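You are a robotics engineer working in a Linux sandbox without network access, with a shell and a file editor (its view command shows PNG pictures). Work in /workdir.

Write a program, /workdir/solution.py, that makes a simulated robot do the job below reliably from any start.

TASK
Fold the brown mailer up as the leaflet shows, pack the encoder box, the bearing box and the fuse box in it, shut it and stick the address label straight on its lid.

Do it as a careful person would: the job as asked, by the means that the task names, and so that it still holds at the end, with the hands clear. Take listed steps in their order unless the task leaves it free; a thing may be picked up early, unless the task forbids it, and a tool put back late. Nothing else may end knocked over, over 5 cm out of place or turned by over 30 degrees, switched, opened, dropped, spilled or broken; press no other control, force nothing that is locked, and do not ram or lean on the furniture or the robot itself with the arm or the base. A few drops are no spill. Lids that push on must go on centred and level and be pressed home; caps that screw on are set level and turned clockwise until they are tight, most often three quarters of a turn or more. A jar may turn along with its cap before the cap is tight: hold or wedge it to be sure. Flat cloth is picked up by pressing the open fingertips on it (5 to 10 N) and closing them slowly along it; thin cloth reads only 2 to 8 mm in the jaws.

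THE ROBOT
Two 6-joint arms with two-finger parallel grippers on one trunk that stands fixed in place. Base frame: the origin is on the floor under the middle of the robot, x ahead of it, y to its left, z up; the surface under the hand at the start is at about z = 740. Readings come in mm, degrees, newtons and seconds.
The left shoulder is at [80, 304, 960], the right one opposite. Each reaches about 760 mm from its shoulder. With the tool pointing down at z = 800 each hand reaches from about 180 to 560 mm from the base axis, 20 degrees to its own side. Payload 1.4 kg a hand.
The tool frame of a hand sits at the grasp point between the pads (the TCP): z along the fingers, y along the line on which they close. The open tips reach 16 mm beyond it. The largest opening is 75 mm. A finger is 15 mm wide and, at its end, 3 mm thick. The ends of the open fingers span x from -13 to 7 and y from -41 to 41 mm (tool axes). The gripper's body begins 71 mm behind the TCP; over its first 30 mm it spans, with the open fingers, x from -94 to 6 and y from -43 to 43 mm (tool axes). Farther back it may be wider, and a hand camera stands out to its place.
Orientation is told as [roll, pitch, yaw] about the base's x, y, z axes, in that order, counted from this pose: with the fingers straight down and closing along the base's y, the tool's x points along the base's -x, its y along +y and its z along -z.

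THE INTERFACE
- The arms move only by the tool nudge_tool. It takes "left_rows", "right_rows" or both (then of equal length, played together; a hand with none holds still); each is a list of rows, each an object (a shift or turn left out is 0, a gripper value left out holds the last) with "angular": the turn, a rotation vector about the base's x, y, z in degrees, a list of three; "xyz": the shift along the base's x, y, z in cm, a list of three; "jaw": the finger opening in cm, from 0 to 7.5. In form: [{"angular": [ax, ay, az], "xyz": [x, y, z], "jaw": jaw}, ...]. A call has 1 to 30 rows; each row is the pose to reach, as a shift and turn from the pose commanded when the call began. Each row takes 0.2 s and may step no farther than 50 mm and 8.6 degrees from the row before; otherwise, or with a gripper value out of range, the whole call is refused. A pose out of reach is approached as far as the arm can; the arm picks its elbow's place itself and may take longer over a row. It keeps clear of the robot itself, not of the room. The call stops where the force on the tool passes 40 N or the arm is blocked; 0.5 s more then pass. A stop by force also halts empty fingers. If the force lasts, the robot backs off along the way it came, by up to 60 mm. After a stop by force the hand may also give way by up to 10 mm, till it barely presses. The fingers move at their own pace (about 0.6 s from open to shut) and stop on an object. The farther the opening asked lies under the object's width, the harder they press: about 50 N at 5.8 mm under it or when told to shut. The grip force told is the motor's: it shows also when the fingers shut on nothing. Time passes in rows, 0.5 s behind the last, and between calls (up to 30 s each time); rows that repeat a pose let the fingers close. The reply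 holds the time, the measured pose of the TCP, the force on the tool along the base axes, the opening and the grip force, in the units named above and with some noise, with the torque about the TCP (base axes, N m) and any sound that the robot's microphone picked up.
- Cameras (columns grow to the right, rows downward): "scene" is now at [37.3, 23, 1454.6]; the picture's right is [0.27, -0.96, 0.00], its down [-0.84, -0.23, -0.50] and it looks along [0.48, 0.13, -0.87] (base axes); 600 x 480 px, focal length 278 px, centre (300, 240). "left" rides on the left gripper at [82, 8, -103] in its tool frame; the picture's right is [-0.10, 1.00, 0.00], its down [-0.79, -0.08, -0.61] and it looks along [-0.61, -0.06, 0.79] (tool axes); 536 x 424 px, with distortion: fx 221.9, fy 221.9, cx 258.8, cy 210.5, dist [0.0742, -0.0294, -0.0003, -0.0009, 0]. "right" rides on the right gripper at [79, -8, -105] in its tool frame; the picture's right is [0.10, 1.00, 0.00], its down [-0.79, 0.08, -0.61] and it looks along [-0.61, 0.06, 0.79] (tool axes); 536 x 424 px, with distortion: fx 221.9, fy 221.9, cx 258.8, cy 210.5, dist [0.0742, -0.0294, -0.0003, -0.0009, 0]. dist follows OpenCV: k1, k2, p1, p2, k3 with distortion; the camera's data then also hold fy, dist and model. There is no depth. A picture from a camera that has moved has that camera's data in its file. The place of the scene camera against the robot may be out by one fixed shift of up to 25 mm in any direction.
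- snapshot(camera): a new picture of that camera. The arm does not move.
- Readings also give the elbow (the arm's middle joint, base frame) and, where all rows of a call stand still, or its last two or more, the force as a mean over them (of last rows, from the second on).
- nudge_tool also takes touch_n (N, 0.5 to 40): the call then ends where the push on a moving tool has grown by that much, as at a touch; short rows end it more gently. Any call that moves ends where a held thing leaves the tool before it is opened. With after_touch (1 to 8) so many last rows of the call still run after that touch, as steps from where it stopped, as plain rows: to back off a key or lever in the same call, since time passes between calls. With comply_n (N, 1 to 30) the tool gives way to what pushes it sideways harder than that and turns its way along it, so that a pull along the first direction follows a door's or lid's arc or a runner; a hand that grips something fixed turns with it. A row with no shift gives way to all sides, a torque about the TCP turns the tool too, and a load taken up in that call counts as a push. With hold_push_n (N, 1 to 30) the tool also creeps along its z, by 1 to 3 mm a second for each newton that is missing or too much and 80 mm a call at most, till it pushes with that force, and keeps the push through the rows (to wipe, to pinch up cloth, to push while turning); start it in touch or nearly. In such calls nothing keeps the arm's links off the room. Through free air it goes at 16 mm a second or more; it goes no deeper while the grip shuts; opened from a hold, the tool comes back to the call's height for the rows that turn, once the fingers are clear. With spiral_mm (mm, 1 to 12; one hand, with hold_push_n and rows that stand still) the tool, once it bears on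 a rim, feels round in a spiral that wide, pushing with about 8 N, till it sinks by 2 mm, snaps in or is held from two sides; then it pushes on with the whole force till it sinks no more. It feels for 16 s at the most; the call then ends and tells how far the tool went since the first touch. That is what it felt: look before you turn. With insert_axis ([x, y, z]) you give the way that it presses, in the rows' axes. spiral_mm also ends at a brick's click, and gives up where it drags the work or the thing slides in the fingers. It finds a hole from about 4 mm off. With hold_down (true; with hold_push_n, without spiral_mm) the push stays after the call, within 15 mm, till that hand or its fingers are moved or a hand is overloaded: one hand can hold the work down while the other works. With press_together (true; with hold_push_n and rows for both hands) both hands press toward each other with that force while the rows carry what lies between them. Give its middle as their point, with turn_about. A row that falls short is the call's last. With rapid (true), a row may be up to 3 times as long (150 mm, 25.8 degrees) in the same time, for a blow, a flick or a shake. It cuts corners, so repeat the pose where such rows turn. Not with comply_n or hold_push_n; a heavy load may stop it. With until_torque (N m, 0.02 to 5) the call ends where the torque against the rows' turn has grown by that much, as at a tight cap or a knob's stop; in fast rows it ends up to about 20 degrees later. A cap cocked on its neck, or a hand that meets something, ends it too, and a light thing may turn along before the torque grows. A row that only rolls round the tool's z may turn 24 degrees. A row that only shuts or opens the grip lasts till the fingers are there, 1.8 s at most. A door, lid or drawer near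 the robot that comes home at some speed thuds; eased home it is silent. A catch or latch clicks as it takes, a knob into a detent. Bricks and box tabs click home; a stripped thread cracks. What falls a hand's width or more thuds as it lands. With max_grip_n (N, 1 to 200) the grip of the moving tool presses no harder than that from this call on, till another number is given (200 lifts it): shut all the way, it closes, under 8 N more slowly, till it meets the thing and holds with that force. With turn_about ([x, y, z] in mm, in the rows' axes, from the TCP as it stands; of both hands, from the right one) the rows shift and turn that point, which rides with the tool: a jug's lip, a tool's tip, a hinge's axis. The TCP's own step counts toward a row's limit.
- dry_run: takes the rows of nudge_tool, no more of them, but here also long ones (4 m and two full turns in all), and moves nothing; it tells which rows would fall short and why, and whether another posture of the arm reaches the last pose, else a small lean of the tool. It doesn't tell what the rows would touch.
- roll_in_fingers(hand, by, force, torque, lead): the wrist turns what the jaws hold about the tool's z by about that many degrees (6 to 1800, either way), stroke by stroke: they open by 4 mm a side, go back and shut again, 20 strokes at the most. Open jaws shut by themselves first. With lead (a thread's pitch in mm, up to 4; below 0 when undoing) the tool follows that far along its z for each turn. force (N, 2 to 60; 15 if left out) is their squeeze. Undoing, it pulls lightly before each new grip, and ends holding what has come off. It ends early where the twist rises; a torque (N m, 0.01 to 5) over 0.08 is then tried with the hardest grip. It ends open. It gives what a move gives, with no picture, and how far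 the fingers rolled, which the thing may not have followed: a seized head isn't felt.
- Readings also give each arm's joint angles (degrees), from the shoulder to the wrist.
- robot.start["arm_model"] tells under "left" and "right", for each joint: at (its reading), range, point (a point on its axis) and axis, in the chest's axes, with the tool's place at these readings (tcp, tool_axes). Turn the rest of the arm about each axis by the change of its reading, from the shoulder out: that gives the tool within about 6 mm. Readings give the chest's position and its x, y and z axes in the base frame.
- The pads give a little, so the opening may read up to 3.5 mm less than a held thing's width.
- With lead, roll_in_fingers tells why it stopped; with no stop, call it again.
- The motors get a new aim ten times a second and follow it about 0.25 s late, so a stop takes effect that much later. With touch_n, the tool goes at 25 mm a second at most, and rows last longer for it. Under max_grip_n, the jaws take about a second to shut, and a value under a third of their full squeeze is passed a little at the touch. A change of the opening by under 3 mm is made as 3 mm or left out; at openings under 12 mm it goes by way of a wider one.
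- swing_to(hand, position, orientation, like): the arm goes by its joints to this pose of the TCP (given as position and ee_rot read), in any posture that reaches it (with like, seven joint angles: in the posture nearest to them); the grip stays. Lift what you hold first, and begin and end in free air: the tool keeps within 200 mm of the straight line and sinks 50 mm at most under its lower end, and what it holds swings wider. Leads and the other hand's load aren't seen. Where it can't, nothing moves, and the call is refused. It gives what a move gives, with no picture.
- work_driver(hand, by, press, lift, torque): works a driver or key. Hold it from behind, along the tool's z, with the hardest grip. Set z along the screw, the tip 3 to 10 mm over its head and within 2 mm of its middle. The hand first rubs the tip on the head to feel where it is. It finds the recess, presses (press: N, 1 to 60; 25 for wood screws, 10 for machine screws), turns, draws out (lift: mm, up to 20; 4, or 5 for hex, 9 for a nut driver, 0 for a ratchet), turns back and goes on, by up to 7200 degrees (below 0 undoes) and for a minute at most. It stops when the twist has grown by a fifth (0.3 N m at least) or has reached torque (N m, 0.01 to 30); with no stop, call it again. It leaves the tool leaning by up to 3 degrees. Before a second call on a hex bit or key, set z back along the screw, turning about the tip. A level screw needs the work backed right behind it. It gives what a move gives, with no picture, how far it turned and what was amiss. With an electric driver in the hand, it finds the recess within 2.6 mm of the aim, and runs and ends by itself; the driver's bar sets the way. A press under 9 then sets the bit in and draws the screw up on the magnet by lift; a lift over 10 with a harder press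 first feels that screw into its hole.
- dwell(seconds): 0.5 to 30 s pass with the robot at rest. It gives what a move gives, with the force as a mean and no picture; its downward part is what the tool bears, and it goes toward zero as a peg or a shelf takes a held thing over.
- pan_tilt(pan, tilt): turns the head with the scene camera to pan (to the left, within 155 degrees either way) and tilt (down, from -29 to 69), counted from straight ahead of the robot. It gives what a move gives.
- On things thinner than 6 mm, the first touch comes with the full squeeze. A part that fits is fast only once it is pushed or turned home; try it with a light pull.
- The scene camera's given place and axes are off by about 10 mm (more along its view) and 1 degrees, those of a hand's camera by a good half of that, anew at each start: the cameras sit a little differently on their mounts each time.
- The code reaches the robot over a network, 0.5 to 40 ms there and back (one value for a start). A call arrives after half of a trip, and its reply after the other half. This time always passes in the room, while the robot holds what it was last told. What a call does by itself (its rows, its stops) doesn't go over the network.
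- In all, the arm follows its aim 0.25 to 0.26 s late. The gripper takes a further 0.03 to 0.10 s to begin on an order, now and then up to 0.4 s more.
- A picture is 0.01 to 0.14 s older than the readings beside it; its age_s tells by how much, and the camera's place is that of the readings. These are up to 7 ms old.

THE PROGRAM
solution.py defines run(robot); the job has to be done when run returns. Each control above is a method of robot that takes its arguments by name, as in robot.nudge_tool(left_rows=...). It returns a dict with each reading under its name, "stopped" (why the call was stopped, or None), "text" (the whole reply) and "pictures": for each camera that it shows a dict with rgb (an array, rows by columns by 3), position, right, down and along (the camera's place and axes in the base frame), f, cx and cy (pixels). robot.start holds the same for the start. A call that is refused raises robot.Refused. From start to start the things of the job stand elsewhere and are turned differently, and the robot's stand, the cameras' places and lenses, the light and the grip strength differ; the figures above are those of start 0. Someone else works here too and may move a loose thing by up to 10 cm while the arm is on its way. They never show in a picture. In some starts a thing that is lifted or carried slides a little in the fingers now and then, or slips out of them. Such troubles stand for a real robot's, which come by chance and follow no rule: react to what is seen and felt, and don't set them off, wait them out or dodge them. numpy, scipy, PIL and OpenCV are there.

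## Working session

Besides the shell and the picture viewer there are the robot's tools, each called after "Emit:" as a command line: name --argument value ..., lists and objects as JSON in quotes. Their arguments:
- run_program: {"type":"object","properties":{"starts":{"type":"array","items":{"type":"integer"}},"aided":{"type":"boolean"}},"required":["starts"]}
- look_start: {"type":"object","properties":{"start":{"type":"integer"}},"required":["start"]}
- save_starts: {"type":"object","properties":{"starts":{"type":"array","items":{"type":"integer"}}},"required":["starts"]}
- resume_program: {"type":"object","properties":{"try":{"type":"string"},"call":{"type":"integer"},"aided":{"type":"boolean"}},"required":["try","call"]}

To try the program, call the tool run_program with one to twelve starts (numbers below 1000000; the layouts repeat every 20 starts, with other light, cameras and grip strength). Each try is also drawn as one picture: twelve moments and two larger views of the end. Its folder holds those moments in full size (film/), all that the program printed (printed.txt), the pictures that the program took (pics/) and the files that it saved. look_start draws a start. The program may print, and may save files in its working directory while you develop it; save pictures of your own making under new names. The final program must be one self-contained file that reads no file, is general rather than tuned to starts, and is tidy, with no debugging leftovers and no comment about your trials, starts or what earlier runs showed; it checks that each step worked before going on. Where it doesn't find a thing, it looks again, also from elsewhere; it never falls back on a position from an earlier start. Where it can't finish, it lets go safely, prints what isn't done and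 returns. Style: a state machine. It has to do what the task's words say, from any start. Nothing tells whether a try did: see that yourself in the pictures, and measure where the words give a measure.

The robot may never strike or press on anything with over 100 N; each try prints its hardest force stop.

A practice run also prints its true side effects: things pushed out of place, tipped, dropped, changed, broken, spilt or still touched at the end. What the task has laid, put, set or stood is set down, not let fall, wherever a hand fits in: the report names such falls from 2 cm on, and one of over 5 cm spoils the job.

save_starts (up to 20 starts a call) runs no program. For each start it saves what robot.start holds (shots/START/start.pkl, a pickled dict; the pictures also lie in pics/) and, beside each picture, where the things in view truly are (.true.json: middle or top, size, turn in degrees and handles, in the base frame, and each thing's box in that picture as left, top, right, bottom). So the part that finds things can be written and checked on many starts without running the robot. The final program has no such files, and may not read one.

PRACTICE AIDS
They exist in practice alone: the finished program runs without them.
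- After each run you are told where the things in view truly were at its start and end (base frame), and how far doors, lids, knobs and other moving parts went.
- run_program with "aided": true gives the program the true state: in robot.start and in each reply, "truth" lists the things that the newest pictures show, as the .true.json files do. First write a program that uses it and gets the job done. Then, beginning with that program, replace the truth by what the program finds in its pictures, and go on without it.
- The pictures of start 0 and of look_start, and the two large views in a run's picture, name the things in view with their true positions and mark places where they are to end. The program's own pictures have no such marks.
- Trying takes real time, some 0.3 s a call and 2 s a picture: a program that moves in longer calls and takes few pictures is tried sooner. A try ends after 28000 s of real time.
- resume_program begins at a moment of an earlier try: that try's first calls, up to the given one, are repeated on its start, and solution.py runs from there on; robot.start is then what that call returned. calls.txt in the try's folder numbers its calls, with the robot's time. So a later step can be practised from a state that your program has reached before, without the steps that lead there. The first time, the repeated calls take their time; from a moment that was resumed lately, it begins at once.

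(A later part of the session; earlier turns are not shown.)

```bash
cd /workdir && cat src/i_job.py
```

```text
# ------------------------------------------------------------------- the job

class Work:
    """A piece of work on the mailer: the place that suits it, how it is done, how it leaves the creases, and its test.

    An outcome gives (angle, spread) for each crease that changes; mishaps are the outcomes of its known failures."""

    def __init__(self, name, home, act, outcome=(), done=None, mishaps=()):
        self.name, self.home, self.act, self.done = name, np.array(home, float), act, done
        self.outcome, self.mishaps = dict(outcome), mishaps

    def after(self, mailer, outcome=None):
        outcome = self.outcome if outcome is None else outcome
        return mailer.bent({name: angle for name, (angle, _) in outcome.items() if angle is not None})

    def guesses(self, mailer):
        """How the mailer may look afterwards: as it should, after a mishap, or unchanged."""
        spreads = lambda outcome: {name: spread for name, (_, spread) in (self.outcome | outcome).items()}
        return [Guess(self.after(mailer, outcome), spreads(outcome)) for outcome in (self.outcome, *self.mishaps, {})]


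def side_works(s):
    name, home = SIDES[s > 0], (405, 85, 90 * s)
    ears = lambda angle, spread: {("ear", s, e): (angle, spread) for e in (-1, 1)}
    chain = lambda *angles: {(part, s): each for part, each in zip(("outer", "top", "inner"), angles)}
    walls = {FRONT: (None, 5), BACK: (None, 5)}
    return [
        Work(f"turn the {name} ears in", home, functools.partial(prepare_side, s=s), {**ears(53, 14), ("inner", s): (14, 6), **walls},
             lambda m: min(m["ear", s, -1], m["ear", s, 1]) >= EAR_TURNED and m["inner", s] >= CRACKED),
        Work(f"roll the {name} side in", home, functools.partial(roll_side, s=s), {**chain((88, 3), (86, 2), (94, 2)), **ears(88, 1), **walls},
             lambda m: m.locked(s),
             [{**chain((48, 14), (top, 16), (inner, 16)), **ears(58, 8), **walls} for top, inner in ((85, 25), (45, 50), (10, 20))])]


FLAT, OPEN = (375, 55, 0), (375, 50, -50)
SQUARE = {(part, s): (90, 0) for part in ("outer", "top", "inner") for s in (-1, 1)}
WINGS = {("wing", s): (None, 4) for s in (-1, 1)}
FOLDS = [
    Work("crack the tuck flap", FLAT, functools.partial(crack, flap="tuck"), {"tuck": (19, 7)}, lambda m: m["tuck"] > 10),
    Work("crack the front wall", FLAT, functools.partial(crack, flap=FRONT), {FRONT: (17, 7)}, lambda m: m[FRONT] > 10),
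    Work("raise the back wall", FLAT, raise_back, {BACK: (58, 12), "lid": (1, 8), "tuck": (None, 5)}, lambda m: m[BACK] > 38,
         [{BACK: (1, 8), "lid": (60, 15), "tuck": (None, 10)}]),
    Work("raise the front wall", FLAT, raise_front, {FRONT: (53, 10), BACK: (None, 3)}, lambda m: m[FRONT] > 38),
    *side_works(-1), *side_works(1),
    Work("set the walls upright", FLAT, set_walls, {FRONT: (87, 6), BACK: (90, 5), "lid": (2, 4), **SQUARE},
         lambda m: m[BACK] > 85 and m[FRONT] > 74),
    *[Work(f"fold the {SIDES[s > 0]} wing", (380, 55, -87), functools.partial(fold_wing, s=s),
           {("wing", s): (92, 7), "lid": (0, 7), FRONT: (90, 3)}, lambda m, s=s: m["wing", s] > 85) for s in (1, -1)],
    Work("open the lid", OPEN, open_lid, {"lid": (-38, 10), "tuck": (None, 6), **WINGS}, lambda m: m["lid"] < -25),
    Work("bend the tuck flap", OPEN, bend_tuck, {"lid": (-57, 7), "tuck": (64, 9), **WINGS},
         lambda m: m["lid"] < -47 and m["tuck"] > 57)]
SHUT = {"lid": (91, 3), "tuck": (88, 1), ("wing", -1): (90, 1), ("wing", 1): (90, 1)}
NOT_SHUT = [{"lid": (lid, 10), "tuck": (tuck, 10)} for lid, tuck in ((70, 104), (43, 60), (0, 78))]
SHUT_LID = Work("shut the lid", OPEN, shut, SHUT, lambda m: m["lid"] > 65 or (m["lid"] > 45 and m["tuck"] > 95), NOT_SHUT)
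PRESS_LID = Work("press the lid home", OPEN, press_lid, SHUT, lambda m: m["lid"] > 81, NOT_SHUT[:2])
LIFT_LID = Work("lift the lid", OPEN, lift_lid, {"lid": (-36, 10), "tuck": (None, 10), **WINGS}, lambda m: m["lid"] < -20)
FAVOUR = 25.0       # the merit by which a mishap must fit better than the outcome that is expected
WORK_ZONE = np.array([380.0, 85.0])
PACK_LEANS = (18, 15, 22, 26, 30)
CALIBRATION_VIEWS = [(0, 0, 0, 290), (-45, 0, -25, 230), (-100, 15, 0, 290), (-90, -30, -15, 200), (-20, -35, 0, 230),
                     (30, 0, -15, 260), (0, -10, 10, 190)]          # yaw, two tilts and the distance

STATES = ("survey", "calibrate", "clear", "centre", "fold", "pack", "shut", "peel", "stick", "smooth")


class Job:
    """A state machine: each state does one thing, checks it and returns the next state."""

    MOST_TRIES = 8

    def __init__(self, robot):
        self.rig = Rig(robot)
        self.troubles = Trouble, robot.Refused, ValueError, IndexError, cv2.error
        self.state, self.fold_number, self.tries = "survey", 0, collections.Counter()
        self.sightings, self.views, self.packed, self.shunned, self.handled = [], [], [], [], set()
        self.unsure = self.taken_at = self.label_hand = None

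    def run(self):
        while self.state != "done":
            step = self.state, self.fold_number, len(self.packed)
            self.rig.attempt = self.tries[step]
            self.tries[step] += 1
            if self.tries[step] > self.MOST_TRIES:
                return self.give_up()
            try:
                self.state = getattr(self, self.state)()
            except self.troubles as trouble:
                print(f"{self.state}: {trouble}")
                self.recover()
        with contextlib.suppress(*self.troubles):
            self.park()
        print("The mailer is folded, packed, shut and labelled.")

    # ---- states

    def survey(self):
        rig = self.rig
        rig.play({arm: line(arm.goal, parked(arm), jaw=75) for arm in rig.arms.values()})
        rig.take(rig.robot.pan_tilt(pan=0, tilt=(60, 52, 68)[self.tries["survey", 0, 0] % 3 - 1]))
        view = rig.overview()
        rig.white = view.table_colour(np.array([440, 0, TABLE]), (130, 450))
        view.balance(rig.white)
        blank = find_blank(view)
        if not blank:
            raise Trouble("the mailer is not to be seen")
        rig.mailer = Fit([view], blank, doubts(8, 4)).mailer
        self.map_table(view)
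        return "calibrate"

    def calibrate(self):
        self.sight_blank()
        self.map_table(self.rig.overview())
        return "clear"

    def clear(self):
        """Puts the boxes that lie in the way, or badly for packing, aside."""
        for name in sorted(GOODS, key=lambda name: np.linalg.norm(self.find_box(name).place[:2] - WORK_ZONE), reverse=True):
            self.put_aside(name)
        return "centre"

    def centre(self):
        """Brings the blank into the arms' best reach and calibrates them once more there."""
        before = self.rig.mailer.place
        self.bring(FOLDS)
        if np.abs(self.rig.mailer.place - before).max() > 20:
            self.sight_blank()
        return "fold"

    def fold(self):
        work = FOLDS[self.fold_number]
        if not work.done(self.rig.mailer):
            self.bring(FOLDS[self.fold_number:])
            self.perform(work)
        self.fold_number += 1
        return "fold" if self.fold_number < len(FOLDS) else "pack"

    def pack(self):
        rig, name = self.rig, list(GOODS)[len(self.packed)]
        level = sum(GOODS[other][2] for other in self.packed)
        if name in rig.table.boxes or not self.lies_inside(name, level):
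            self.put_in(name, level)
        self.packed.append(name)
        return "pack" if len(self.packed) < len(GOODS) else "shut"

    def put_in(self, name, level):
        rig = self.rig
        work = lambda grip: Work("pack", OPEN, functools.partial(pack, grip=grip, width=GOODS[name][1], level=level))
        self.bring([work(box_grip(PACK_LEANS[0], 8)), self.closing()], REGRIP * (4 if level else 2))
        grips = [box_grip(lean, 8) for lean in PACK_LEANS]
        grips = [grip for grip in grips if work_cost(rig, work(grip).act, rig.mailer, rig.mailer.place[None])[0] < HOPELESS]
        if not self.box_poses(self.flat_box(name), grips):
            self.put_aside(name)
        grip = self.pick(name, grips)
        self.observe([rig.right])
        work(grip).act(rig, rig.mailer)
        self.watch([Guess(rig.mailer, {"lid": 3, "tuck": 2, ("wing", -1): 4, ("wing", 1): 4})])
        if not self.lies_inside(name, level):
            raise Trouble(f"the {name} is not in the mailer")

    def shut(self):
        if not SHUT_LID.done(self.rig.mailer):
            if not LIFT_LID.done(self.rig.mailer):
                self.perform(LIFT_LID)
            for s in (-1, 1):
                if self.rig.mailer["wing", s] > 96.5:
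                    work = Work("ease the wing", OPEN, functools.partial(ease_wing, s=s), {("wing", s): (89, 6)})
                    self.bring([work])
                    self.perform(work)
            self.bring([self.closing()])
            self.perform(SHUT_LID)
        self.perform(PRESS_LID)
        return "peel"

    def peel(self):
        self.observe([])
        self.label_hand = self.label_side()
        take_label(self.rig, self.sight_label(self.label_hand), self.label_hand)
        return "stick"

    def stick(self):
        """Sees how the label sits in the fingers and lays it on the lid."""
        rig, side = self.rig, self.label_hand
        if not len(rig.right.load):
            return "smooth"
        self.observe([])
        rig.reach(rig.right, over_lid(rig.mailer, side), settle=1)
        tool = rig.right.pose
        held = tool * held_label(side)
        rig.reach(rig.left, vantage(rig, rig.left, held.p, facing(rig.mailer.place[2] - 50, 0), 230), 75, settle=2)
        seen = find_label_near(rig.look(rig.left), held)
        if seen:
            rig.go(rig.left, rig.left.goal.shifted(-50 * rig.left.goal.R[:, 2]))
        elif self.label_left_behind():
            return "peel"
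        elif not rig.attempt:
            raise Trouble("the label is not seen in the fingers")
        lay_label(rig, rig.mailer, side, held_label(side) * seen.inv() * tool if seen else Pose())
        return "smooth"

    def smooth(self):
        rig = self.rig
        self.watch()
        middle = rig.mailer.pose * Pose([*LABEL_AT, LID_TOP])
        seen = [pose for view in self.views if (pose := find_label_near(view, middle))]
        if not seen and self.label_left_behind():
            return "peel"
        if not seen:
            raise Trouble("the label is not on the lid")
        self.park(rig.right)
        smooth_label(rig, rig.mailer, rig.mailer.pose.inv()(np.mean([pose.p for pose in seen], 0))[:2])
        return "done"

    # ---- seeing

    def map_table(self, view):
        boxes = {name: box for name in GOODS if (box := find_box(view, name))}
        label = find_label(view)
        if not label:
            raise Trouble("the label is not to be seen")
        self.rig.table = Table(view, self.rig.mailer, label, boxes)

    def sight_blank(self):
        """Calibrates the arms and the scene camera by views of the flat blank."""
        rig, views = self.rig, []
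        self.park()
        blank = self.fitted([rig.overview()], [Guess(rig.mailer)]).mailer
        for arm in rig.arms.values():
            s, own = -arm.link.sign, []
            for yaw, roll, pitch, distance in CALIBRATION_VIEWS:
                axes = turn([roll * s, pitch, 0]) @ turn(Z * s * yaw) @ FINGERS_DOWN
                rig.reach(arm, vantage(rig, arm, blank.pose([0, 30, 0]), axes, distance), 75, settle=2)
                own.append(rig.look(arm))
            self.park(arm)
            if not self.sightings:
                arm.white = np.median([view.table_colour(blank.pose.p, (250, 250)) for view in own], 0)
                for view in own:
                    view.balance(arm.white)
            views += [(arm, view) for view in own]
        overview = rig.overview()
        rig.mailer = self.fitted([overview], [Guess(blank)]).mailer
        if np.abs(rig.mailer.place - blank.place).max() > 4:
            raise Trouble("the mailer was moved meanwhile")
        for doubt in ((12, 4), (4, 1))[bool(self.sightings):]:
            fresh = []
            for arm, view in views:
                view.pose, view.doubt = arm.camera(view.joints, arm.errors), np.repeat(doubt, 3).astype(float)
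                fresh.append(Sighting(arm, view, blank))
            fresh = [sighting for sighting in fresh if sighting.sound]
            if min(sum(sighting.arm is arm for sighting in fresh) for arm in rig.arms.values()) < 3:
                raise Trouble("the hands' cameras see too little of the blank")
            blank = calibrate(list(rig.arms.values()), self.sightings + fresh)
        self.sightings += fresh
        overview.doubt = np.repeat((6, 0.4) if rig.head else (15, 1.0), 3)
        rig.mailer, rig.head = blank, Fit([overview], blank, doubts()).views[0].pose

    def fitted(self, views, guesses, shift=3.0):
        """The best fit from some guesses, the first being favoured; if none suits the pictures, from farther afield."""
        for widen in (1, 12):
            far = min(shift * widen, 45)
            fits = [Fit(views, mailer, doubts(far, far / 2.8, bent_creases(mailer) | spreads)) for mailer, spreads in guesses]
            fit = max(fits, key=lambda fit: fit.merit + FAVOUR * (fit is fits[0]))
            if fit.agreeing > 0.7 * fit.expected:
                return fit
        if fit.agreeing < 0.5 * fit.expected:
            raise Trouble("the mailer does not look as it should")
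        return fit

    def observe(self, arms, guesses=None, shift=3.0):
        """Finds the mailer anew, and the loose boxes too."""
        rig = self.rig
        overview = rig.overview()
        self.views = [rig.look(arm) for arm in arms] + [overview]
        rig.mailer = self.fitted(self.views, guesses or [Guess(rig.mailer)], shift).mailer
        boxes = {name: find_box(overview, name, Block(box.size, box.place)) or box for name, box in rig.table.boxes.items()}
        rig.table.update(rig.table.label, boxes)

    def still_there(self, arm):
        """Tells by a glance from where a hand is whether the mailer lies as it was last seen."""
        rig = self.rig
        seen = rig.glance(Guess(rig.mailer), [arm])
        if seen and np.abs(seen.place - rig.mailer.place).max() < 7:
            rig.mailer = seen
        return rig.mailer is seen

    def watch(self, guesses=None, shift=3.0):
        """Takes the free hands to where they see the mailer from either side, and observes it."""
        rig = self.rig
        arms = [arm for arm in rig.arms.values() if not len(arm.load)]
        middle = rig.mailer.locate(CORNERS, CORNER_PANEL).mean(0)
        for arm in sorted(arms, key=lambda arm: arm.goal.p[2]):
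            rig.reach(arm, vantage(rig, arm, middle, facing(63 * arm.link.sign, 27), 380), settle=1)
            if arm.stopped:
                rig.resync(arm)
        self.observe(arms, guesses, shift)

    def search(self, arm, finder, centres):
        """Looks for a thing with the scene camera, then with a hand's from place to place."""
        rig = self.rig
        self.park()
        if found := finder(rig.overview()):
            return found
        for centre in centres:
            heading = np.degrees(np.arctan2(*(centre - arm.link.root[:2])[::-1]))
            rig.reach(arm, vantage(rig, arm, np.r_[centre, TABLE], facing(heading, 5), 300), settle=2)
            if found := finder(rig.look(arm)):
                return found
        raise Trouble("a thing is nowhere to be seen")

    def find_box(self, name, anew=False):
        table = self.rig.table
        if anew or name not in table.boxes:
            centres = np.array([(x, y) for y in (300, 100, 480) for x in (270, 450, 600)], float)
            finder = lambda view: find_box(view, name, None, table if name in self.handled else None)
            table.update(table.label, table.boxes | {name: self.search(self.rig.left, finder, centres)})
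        return table.boxes[name]

    def flat_box(self, name, anew=False):
        """A box, laid flat first if it has tumbled."""
        rig, box = self.rig, self.find_box(name, anew)
        for _ in range(3):
            if box.flat:
                return box
            heading = np.degrees(np.arctan2(*(box.pose.p - rig.left.link.root)[1::-1]))
            axes = turn(28 * box.pose.R[:, 0]) @ facing(heading, 5)
            rig.reach(rig.left, vantage(rig, rig.left, box.pose.p, axes, 240), 75, settle=2)
            box = find_box(rig.look(rig.left), name, Block(box.size, box.place), rig.table) or box
            if not box.flat:
                topple_box(rig, Block(box.size, box.place))
                box = self.find_box(name, True)
        raise Trouble(f"the {name} does not lie flat")

    def find_label(self):
        table = self.rig.table
        centres = np.array([(x, y) for y in (-300, -480, -130) for x in (350, 550)], float)
        table.update(self.search(self.rig.right, find_label, centres), table.boxes)
        return table.label

    def sight_label(self, side):
        """The label as the right hand sees it from close by, at the height at which it feels the feeder's top."""
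        rig, arm = self.rig, self.rig.right
        for _ in range(3):
            label = self.find_label()
            pose = label.pose * label_grip(40, side)
            rig.reach(arm, pose.shifted(-70 * pose.R[:, 2]), 60, settle=2)
            view = rig.look(arm)
            seen = find_label(view)
            if seen and np.linalg.norm((seen.pose.p - label.pose.p)[:2]) < 25:
                spots = [seen.pose([43 * s, 20, 0]) for s in (-1, 1)]
                level = feel_level(rig, arm, max(spots, key=lambda spot: arm.spare(Pose(spot, pose.R) * Pose(-TIP))), pose.R)
                return Block(LABEL, (*view.on_level(view.project(seen.pose.p), level)[:2], seen.place[2]), level)
        raise Trouble("the label is not where it was seen")

    def label_left_behind(self):
        """Tells whether the label is still on its feeder, and so not in the fingers."""
        rig = self.rig
        self.park()
        label = find_label(rig.overview())
        if label and np.linalg.norm(label.pose.p - rig.table.label.pose.p) < 120:
            rig.right.load = np.zeros((0, 3))
            return True
        return False

    def lies_inside(self, name, level):
        rig = self.rig
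        stack = rig.mailer.pose(STACK + Z * level)
        expected = Block(GOODS[name], (*stack[:2], rig.mailer.place[2]), stack[2])
        inside = lambda box: box and (np.abs(rig.mailer.pose.inv()(box.pose.p)[:2]) < (60, 38)).all()
        if any(inside(find_box(view, name, expected)) for view in self.views):
            return True
        rig.reach(rig.left, vantage(rig, rig.left, stack, facing(rig.mailer.place[2], -5), 260), settle=2)
        return inside(find_box(rig.look(rig.left), name, expected, rig.table))

    # ---- moving things

    def park(self, *arms):
        for arm in arms or self.rig.arms.values():
            if np.linalg.norm(arm.goal.p - parked(arm).p) > 30:
                self.rig.reach(arm, parked(arm))

    def place_cost(self, works, places):
        """How badly places suit the first work, and a little how they suit those that could follow there."""
        rig, first, mailer = self.rig, works[0], self.rig.mailer
        off = places - first.home
        near = np.abs(wrap(off[:, 2])) < 36
        cost = np.where(near, 1.5 * np.linalg.norm(off[:, :2], axis=1) + 10 * np.abs(wrap(off[:, 2])), 10 * HOPELESS)
        for name, place in self.shunned:
            cost += (name == first.name) * 5 * REGRIP * np.exp(-apart(places, place, 35, 18) ** 2)
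        for work in works:
            if abs(work.home[2] - first.home[2]) > 10:
                break
            more = work_cost(rig, work.act, mailer, places[near])
            mailer = work.after(mailer)
            more += shape_cost(rig.table, mailer, places[near])
            cost[near] += more if work is first else np.minimum(more, 4 * REGRIP)
        return cost

    def bring(self, works, bearable=2 * REGRIP):
        """Moves the mailer, grip by grip, to where the works go well."""
        rig = self.rig
        for _ in range(12):
            mailer = rig.mailer
            here = (self.place_cost(works, mailer.place[None]) + shape_cost(rig.table, mailer, mailer.place[None]))[0]
            if here < bearable:
                return
            cost, grip, places = way_to(rig, mailer, self.place_cost(works, PLACES))
            worth = grip and here > cost + REGRIP / 2 and (here > HOPELESS / 3 or apart(places, mailer.place, 11, 6).max() > 1)
            if worth and isinstance(grip, WallGrip):
                self.park(rig.other(grip.arm))
            place = grip.slide(mailer, places) if worth else None
            if place is None:
                if here >= HOPELESS:
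                    raise Trouble(f"there is no place to {works[0].name}")
                return
            rig.mailer = Mailer(place, mailer.angles)
            self.watch([Guess(rig.mailer, {FRONT: 6, BACK: 5} if mailer[FRONT] > 32 else {})], 10)
        raise Trouble("the mailer does not come into place")

    def approach(self, work):
        """Parks an arm that a work doesn't need, and takes the first that it does to its start; returns that one."""
        rig, sketch = self.rig, Sketch(work.act, self.rig.mailer)
        side, pose, jaw = sketch.first
        arm = rig.arms[side]
        if not getattr(sketch, rig.other(arm).side).steps:
            self.park(rig.other(arm))
        rig.reach(arm, pose, jaw, settle=1)
        return arm

    def perform(self, work):
        """Does a work where the mailer lies, and sees whether it came out right."""
        rig, before = self.rig, self.rig.mailer
        if not self.still_there(self.approach(work)):
            self.watch(shift=12)
            if np.abs(rig.mailer.place - before.place).max() > 12:
                raise Trouble("the mailer has been moved")
            self.approach(work)
        before = rig.mailer
        self.unsure = work.guesses(before)
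        try:
            work.act(rig, before)
        except OutOfReach:
            self.shunned.append((work.name, before.place))
            raise
        rig.mailer = work.after(rig.mailer)
        self.watch(work.guesses(Mailer(rig.mailer.place, before.angles)), 6)
        self.unsure = None
        if work.done and not work.done(rig.mailer):
            raise Trouble(f"failed to {work.name}")

    def box_poses(self, box, grips, spare=3.5):
        """The grips by which the left hand can lift a box, each with the tool's pose; those over other things come last."""
        arm, ends = self.rig.left, (box.pose, box.pose * Pose(R=turn(Z * 180)))
        poses = [(grip, end * grip) for grip in grips for end in ends]
        poses = [(grip, pose) for grip, pose in poses if min(arm.spare(pose), arm.spare(pose.shifted(60 * Z))) > spare]
        return sorted(poses, key=lambda each: self.rig.table.clutter[cell_of(each[1](HAND))].min() < 0)

    def pick(self, name, grips):
        """Lifts a box, after a close look at it, by the first of some grips that can; returns the grip."""
        rig, arm = self.rig, self.rig.left
        for _ in range(4):
            box = self.flat_box(name)
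            if not (poses := self.box_poses(box, grips)):
                break
            grip, pose = poses[0]
            rig.reach(arm, pose.shifted(60 * Z), 75, settle=2)
            seen = find_box(rig.look(arm), name, Block(box.size, box.place), rig.table if name in self.handled else None)
            if not seen:
                self.find_box(name, True)
                continue
            others = {other: each for other, each in rig.table.boxes.items() if other != name}
            rig.table.update(rig.table.label, others | {name: seen})
            if seen.flat and np.linalg.norm(seen.pose.p - box.pose.p) < 15 and (poses := self.box_poses(seen, [grip], 2)):
                rig.table.update(rig.table.label, others)
                self.handled.add(name)
                self.taken_at = min((each for _, each in poses), key=lambda each: np.linalg.norm(each.minus(pose)))
                take_box(rig, seen, self.taken_at)
                return grip
        raise Trouble(f"the {name} cannot be taken")

    def spot_for(self, name, grip):
        """The best place for a box to wait that a grip reaches, and by how much it beats the box's own."""
        rig, box, table = self.rig, self.find_box(name), self.rig.table
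        spots = np.mgrid[250:640:15, 150:620:15].reshape(2, -1).T.astype(float)
        radial = np.degrees(np.arctan2(*(spots - rig.left.link.root[:2]).T[::-1]))
        places = np.vstack([box.place, box.place + [0, 0, 180], np.c_[spots, radial]])
        rim = placed(places, np.mgrid[-1:1:3j, -1:1:3j, 0:1].reshape(3, -1).T * (box.size + [0, 30, 0]) / 2 + Z * TABLE)
        boxes = table.boxes
        table.update(table.label, {other: each for other, each in boxes.items() if other != name})
        room = table.clearance(rim).min(1)
        table.update(table.label, boxes)
        off_card = cdist(places[:, :2], rig.mailer.locate(SKIN, SKIN_PANEL)[:, :2]).min(1) - 60
        spare = lambda grip: reach_left(rig.left, [grip.shifted(Z * (TABLE + up)) for up in (0, 60)], places)
        crowding = lambda grip: shortfall(least(lambda points: table.clutter[cell_of(points)], places, grip(HAND)), 20)
        packing = box_grip(PACK_LEANS[0], 8)
        cost = (np.maximum(410 - np.linalg.norm(places[:, :2] - WORK_ZONE, axis=1), 0) + 50 * np.minimum(crowding(packing), 3)
                + 300 * (shortfall(spare(packing) - 3, 6) + shortfall(table.support(rim).min(1), 20)))
        cost[2:] += (40 + 300 * (shortfall(room, 20) + shortfall(off_card, 20) + crowding(grip)) + HOPELESS * (spare(grip) < 4))[2:]
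        return places[2 + cost[2:].argmin()], cost[:2].min() - cost[2:].min()

    def put_aside(self, name):
        """Moves a box to a better place to wait, if there is one."""
        rig = self.rig
        grips = [box_grip(lean, 5) for lean in (10, 20, 0, -10, 30, -20, 38, -30, -38, 45)]
        for attempt in range(3):
            if poses := self.box_poses(self.flat_box(name, attempt > 0), grips):
                break
            pull_box(rig, self.find_box(name))
        else:
            raise Trouble(f"the {name} is out of reach")
        place, gain = self.spot_for(name, poses[0][0])
        if gain > 0:
            spot = Block(GOODS[name], place)
            grip = self.pick(name, [grip for grip in grips if self.box_poses(spot, [grip])])
            pose = self.box_poses(spot, [grip])[0][1]
            rig.reach(rig.left, pose.shifted(45 * Z))
            leave_box(rig, pose.shifted(-3 * Z), spot.size[1], 22, 55)
            rig.table.update(rig.table.label, rig.table.boxes | {name: spot})

    def label_side(self):
        """The side of the right hand's camera with which it can both take and lay the label."""
        rig = self.rig

        def cost(side):
            pose = rig.table.label.pose * label_grip(40, side)
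            spare = min(rig.right.margin(pose), rig.right.margin(pose.shifted(-70 * pose.R[:, 2])))
            laying = functools.partial(lay_label, camera_side=side)
            return work_cost(rig, laying, rig.mailer, rig.mailer.place[None])[0] + 4000 * shortfall(spare, 7)

        return min((-1, 1), key=cost)

    def closing(self):
        """All that is done once the mailer is shut and can no longer be moved."""
        side = self.label_side()

        def act(rig, mailer):
            shut(rig, mailer)
            press_lid(rig, mailer)
            lay_label(rig, mailer, side)
            smooth_label(rig, mailer)

        return Work("shut and label it", OPEN, act)

    # ---- when things go wrong

    def free_hands(self):
        """Lets go of the mailer and draws the hands back from it; a box in the hand goes back to where it lay."""
        rig, left = self.rig, self.rig.left
        if left.width < 30:
            left.load = np.zeros((0, 3))
        low = {arm: None if len(arm.load) else min(arm.width + 20 * (arm.width > 0.3), 75)
               for arm in rig.arms.values() if arm.pose.p[2] < TABLE + 190}
        for up, ahead, back in ((45, 0, 25), (50, 0, 0), (25, 25, 0)):
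            for arm, width in list(low.items()):
                pose = arm.pose
                steps = [Step(pose, width)] * 2 + line(pose, pose.shifted(up * Z + ahead * X - back * pose.R[:, 2]), mm=12)
                with contextlib.suppress(*self.troubles):
                    rig.play({arm: steps}, **({} if len(arm.load) else {"max_grip_n": 200}))
                    del low[arm]
        if len(left.load):
            rig.reach(left, self.taken_at.shifted(40 * Z))
            leave_box(rig, self.taken_at, left.width, 20, 55)

    def recover(self):
        """Frees the hands and finds the mailer again."""
        if self.rig.head:
            with contextlib.suppress(*self.troubles):
                self.free_hands()
                self.watch(self.unsure, 12)
                self.unsure = None

    def give_up(self):
        """Leaves the hands clear and tells what is left to do."""
        with contextlib.suppress(*self.troubles):
            self.free_hands()
            self.park()
        left = [work.name for work in FOLDS[self.fold_number:]] + [f"pack the {name}" for name in GOODS if name not in self.packed]
        left += ["shut the lid"] * (STATES.index(self.state) <= STATES.index("shut")) + ["stick the label on"]
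        print(f"Gave up in the state '{self.state}'. Not done: {', '.join(left)}.")


def run(robot):
    Job(robot).run()
```

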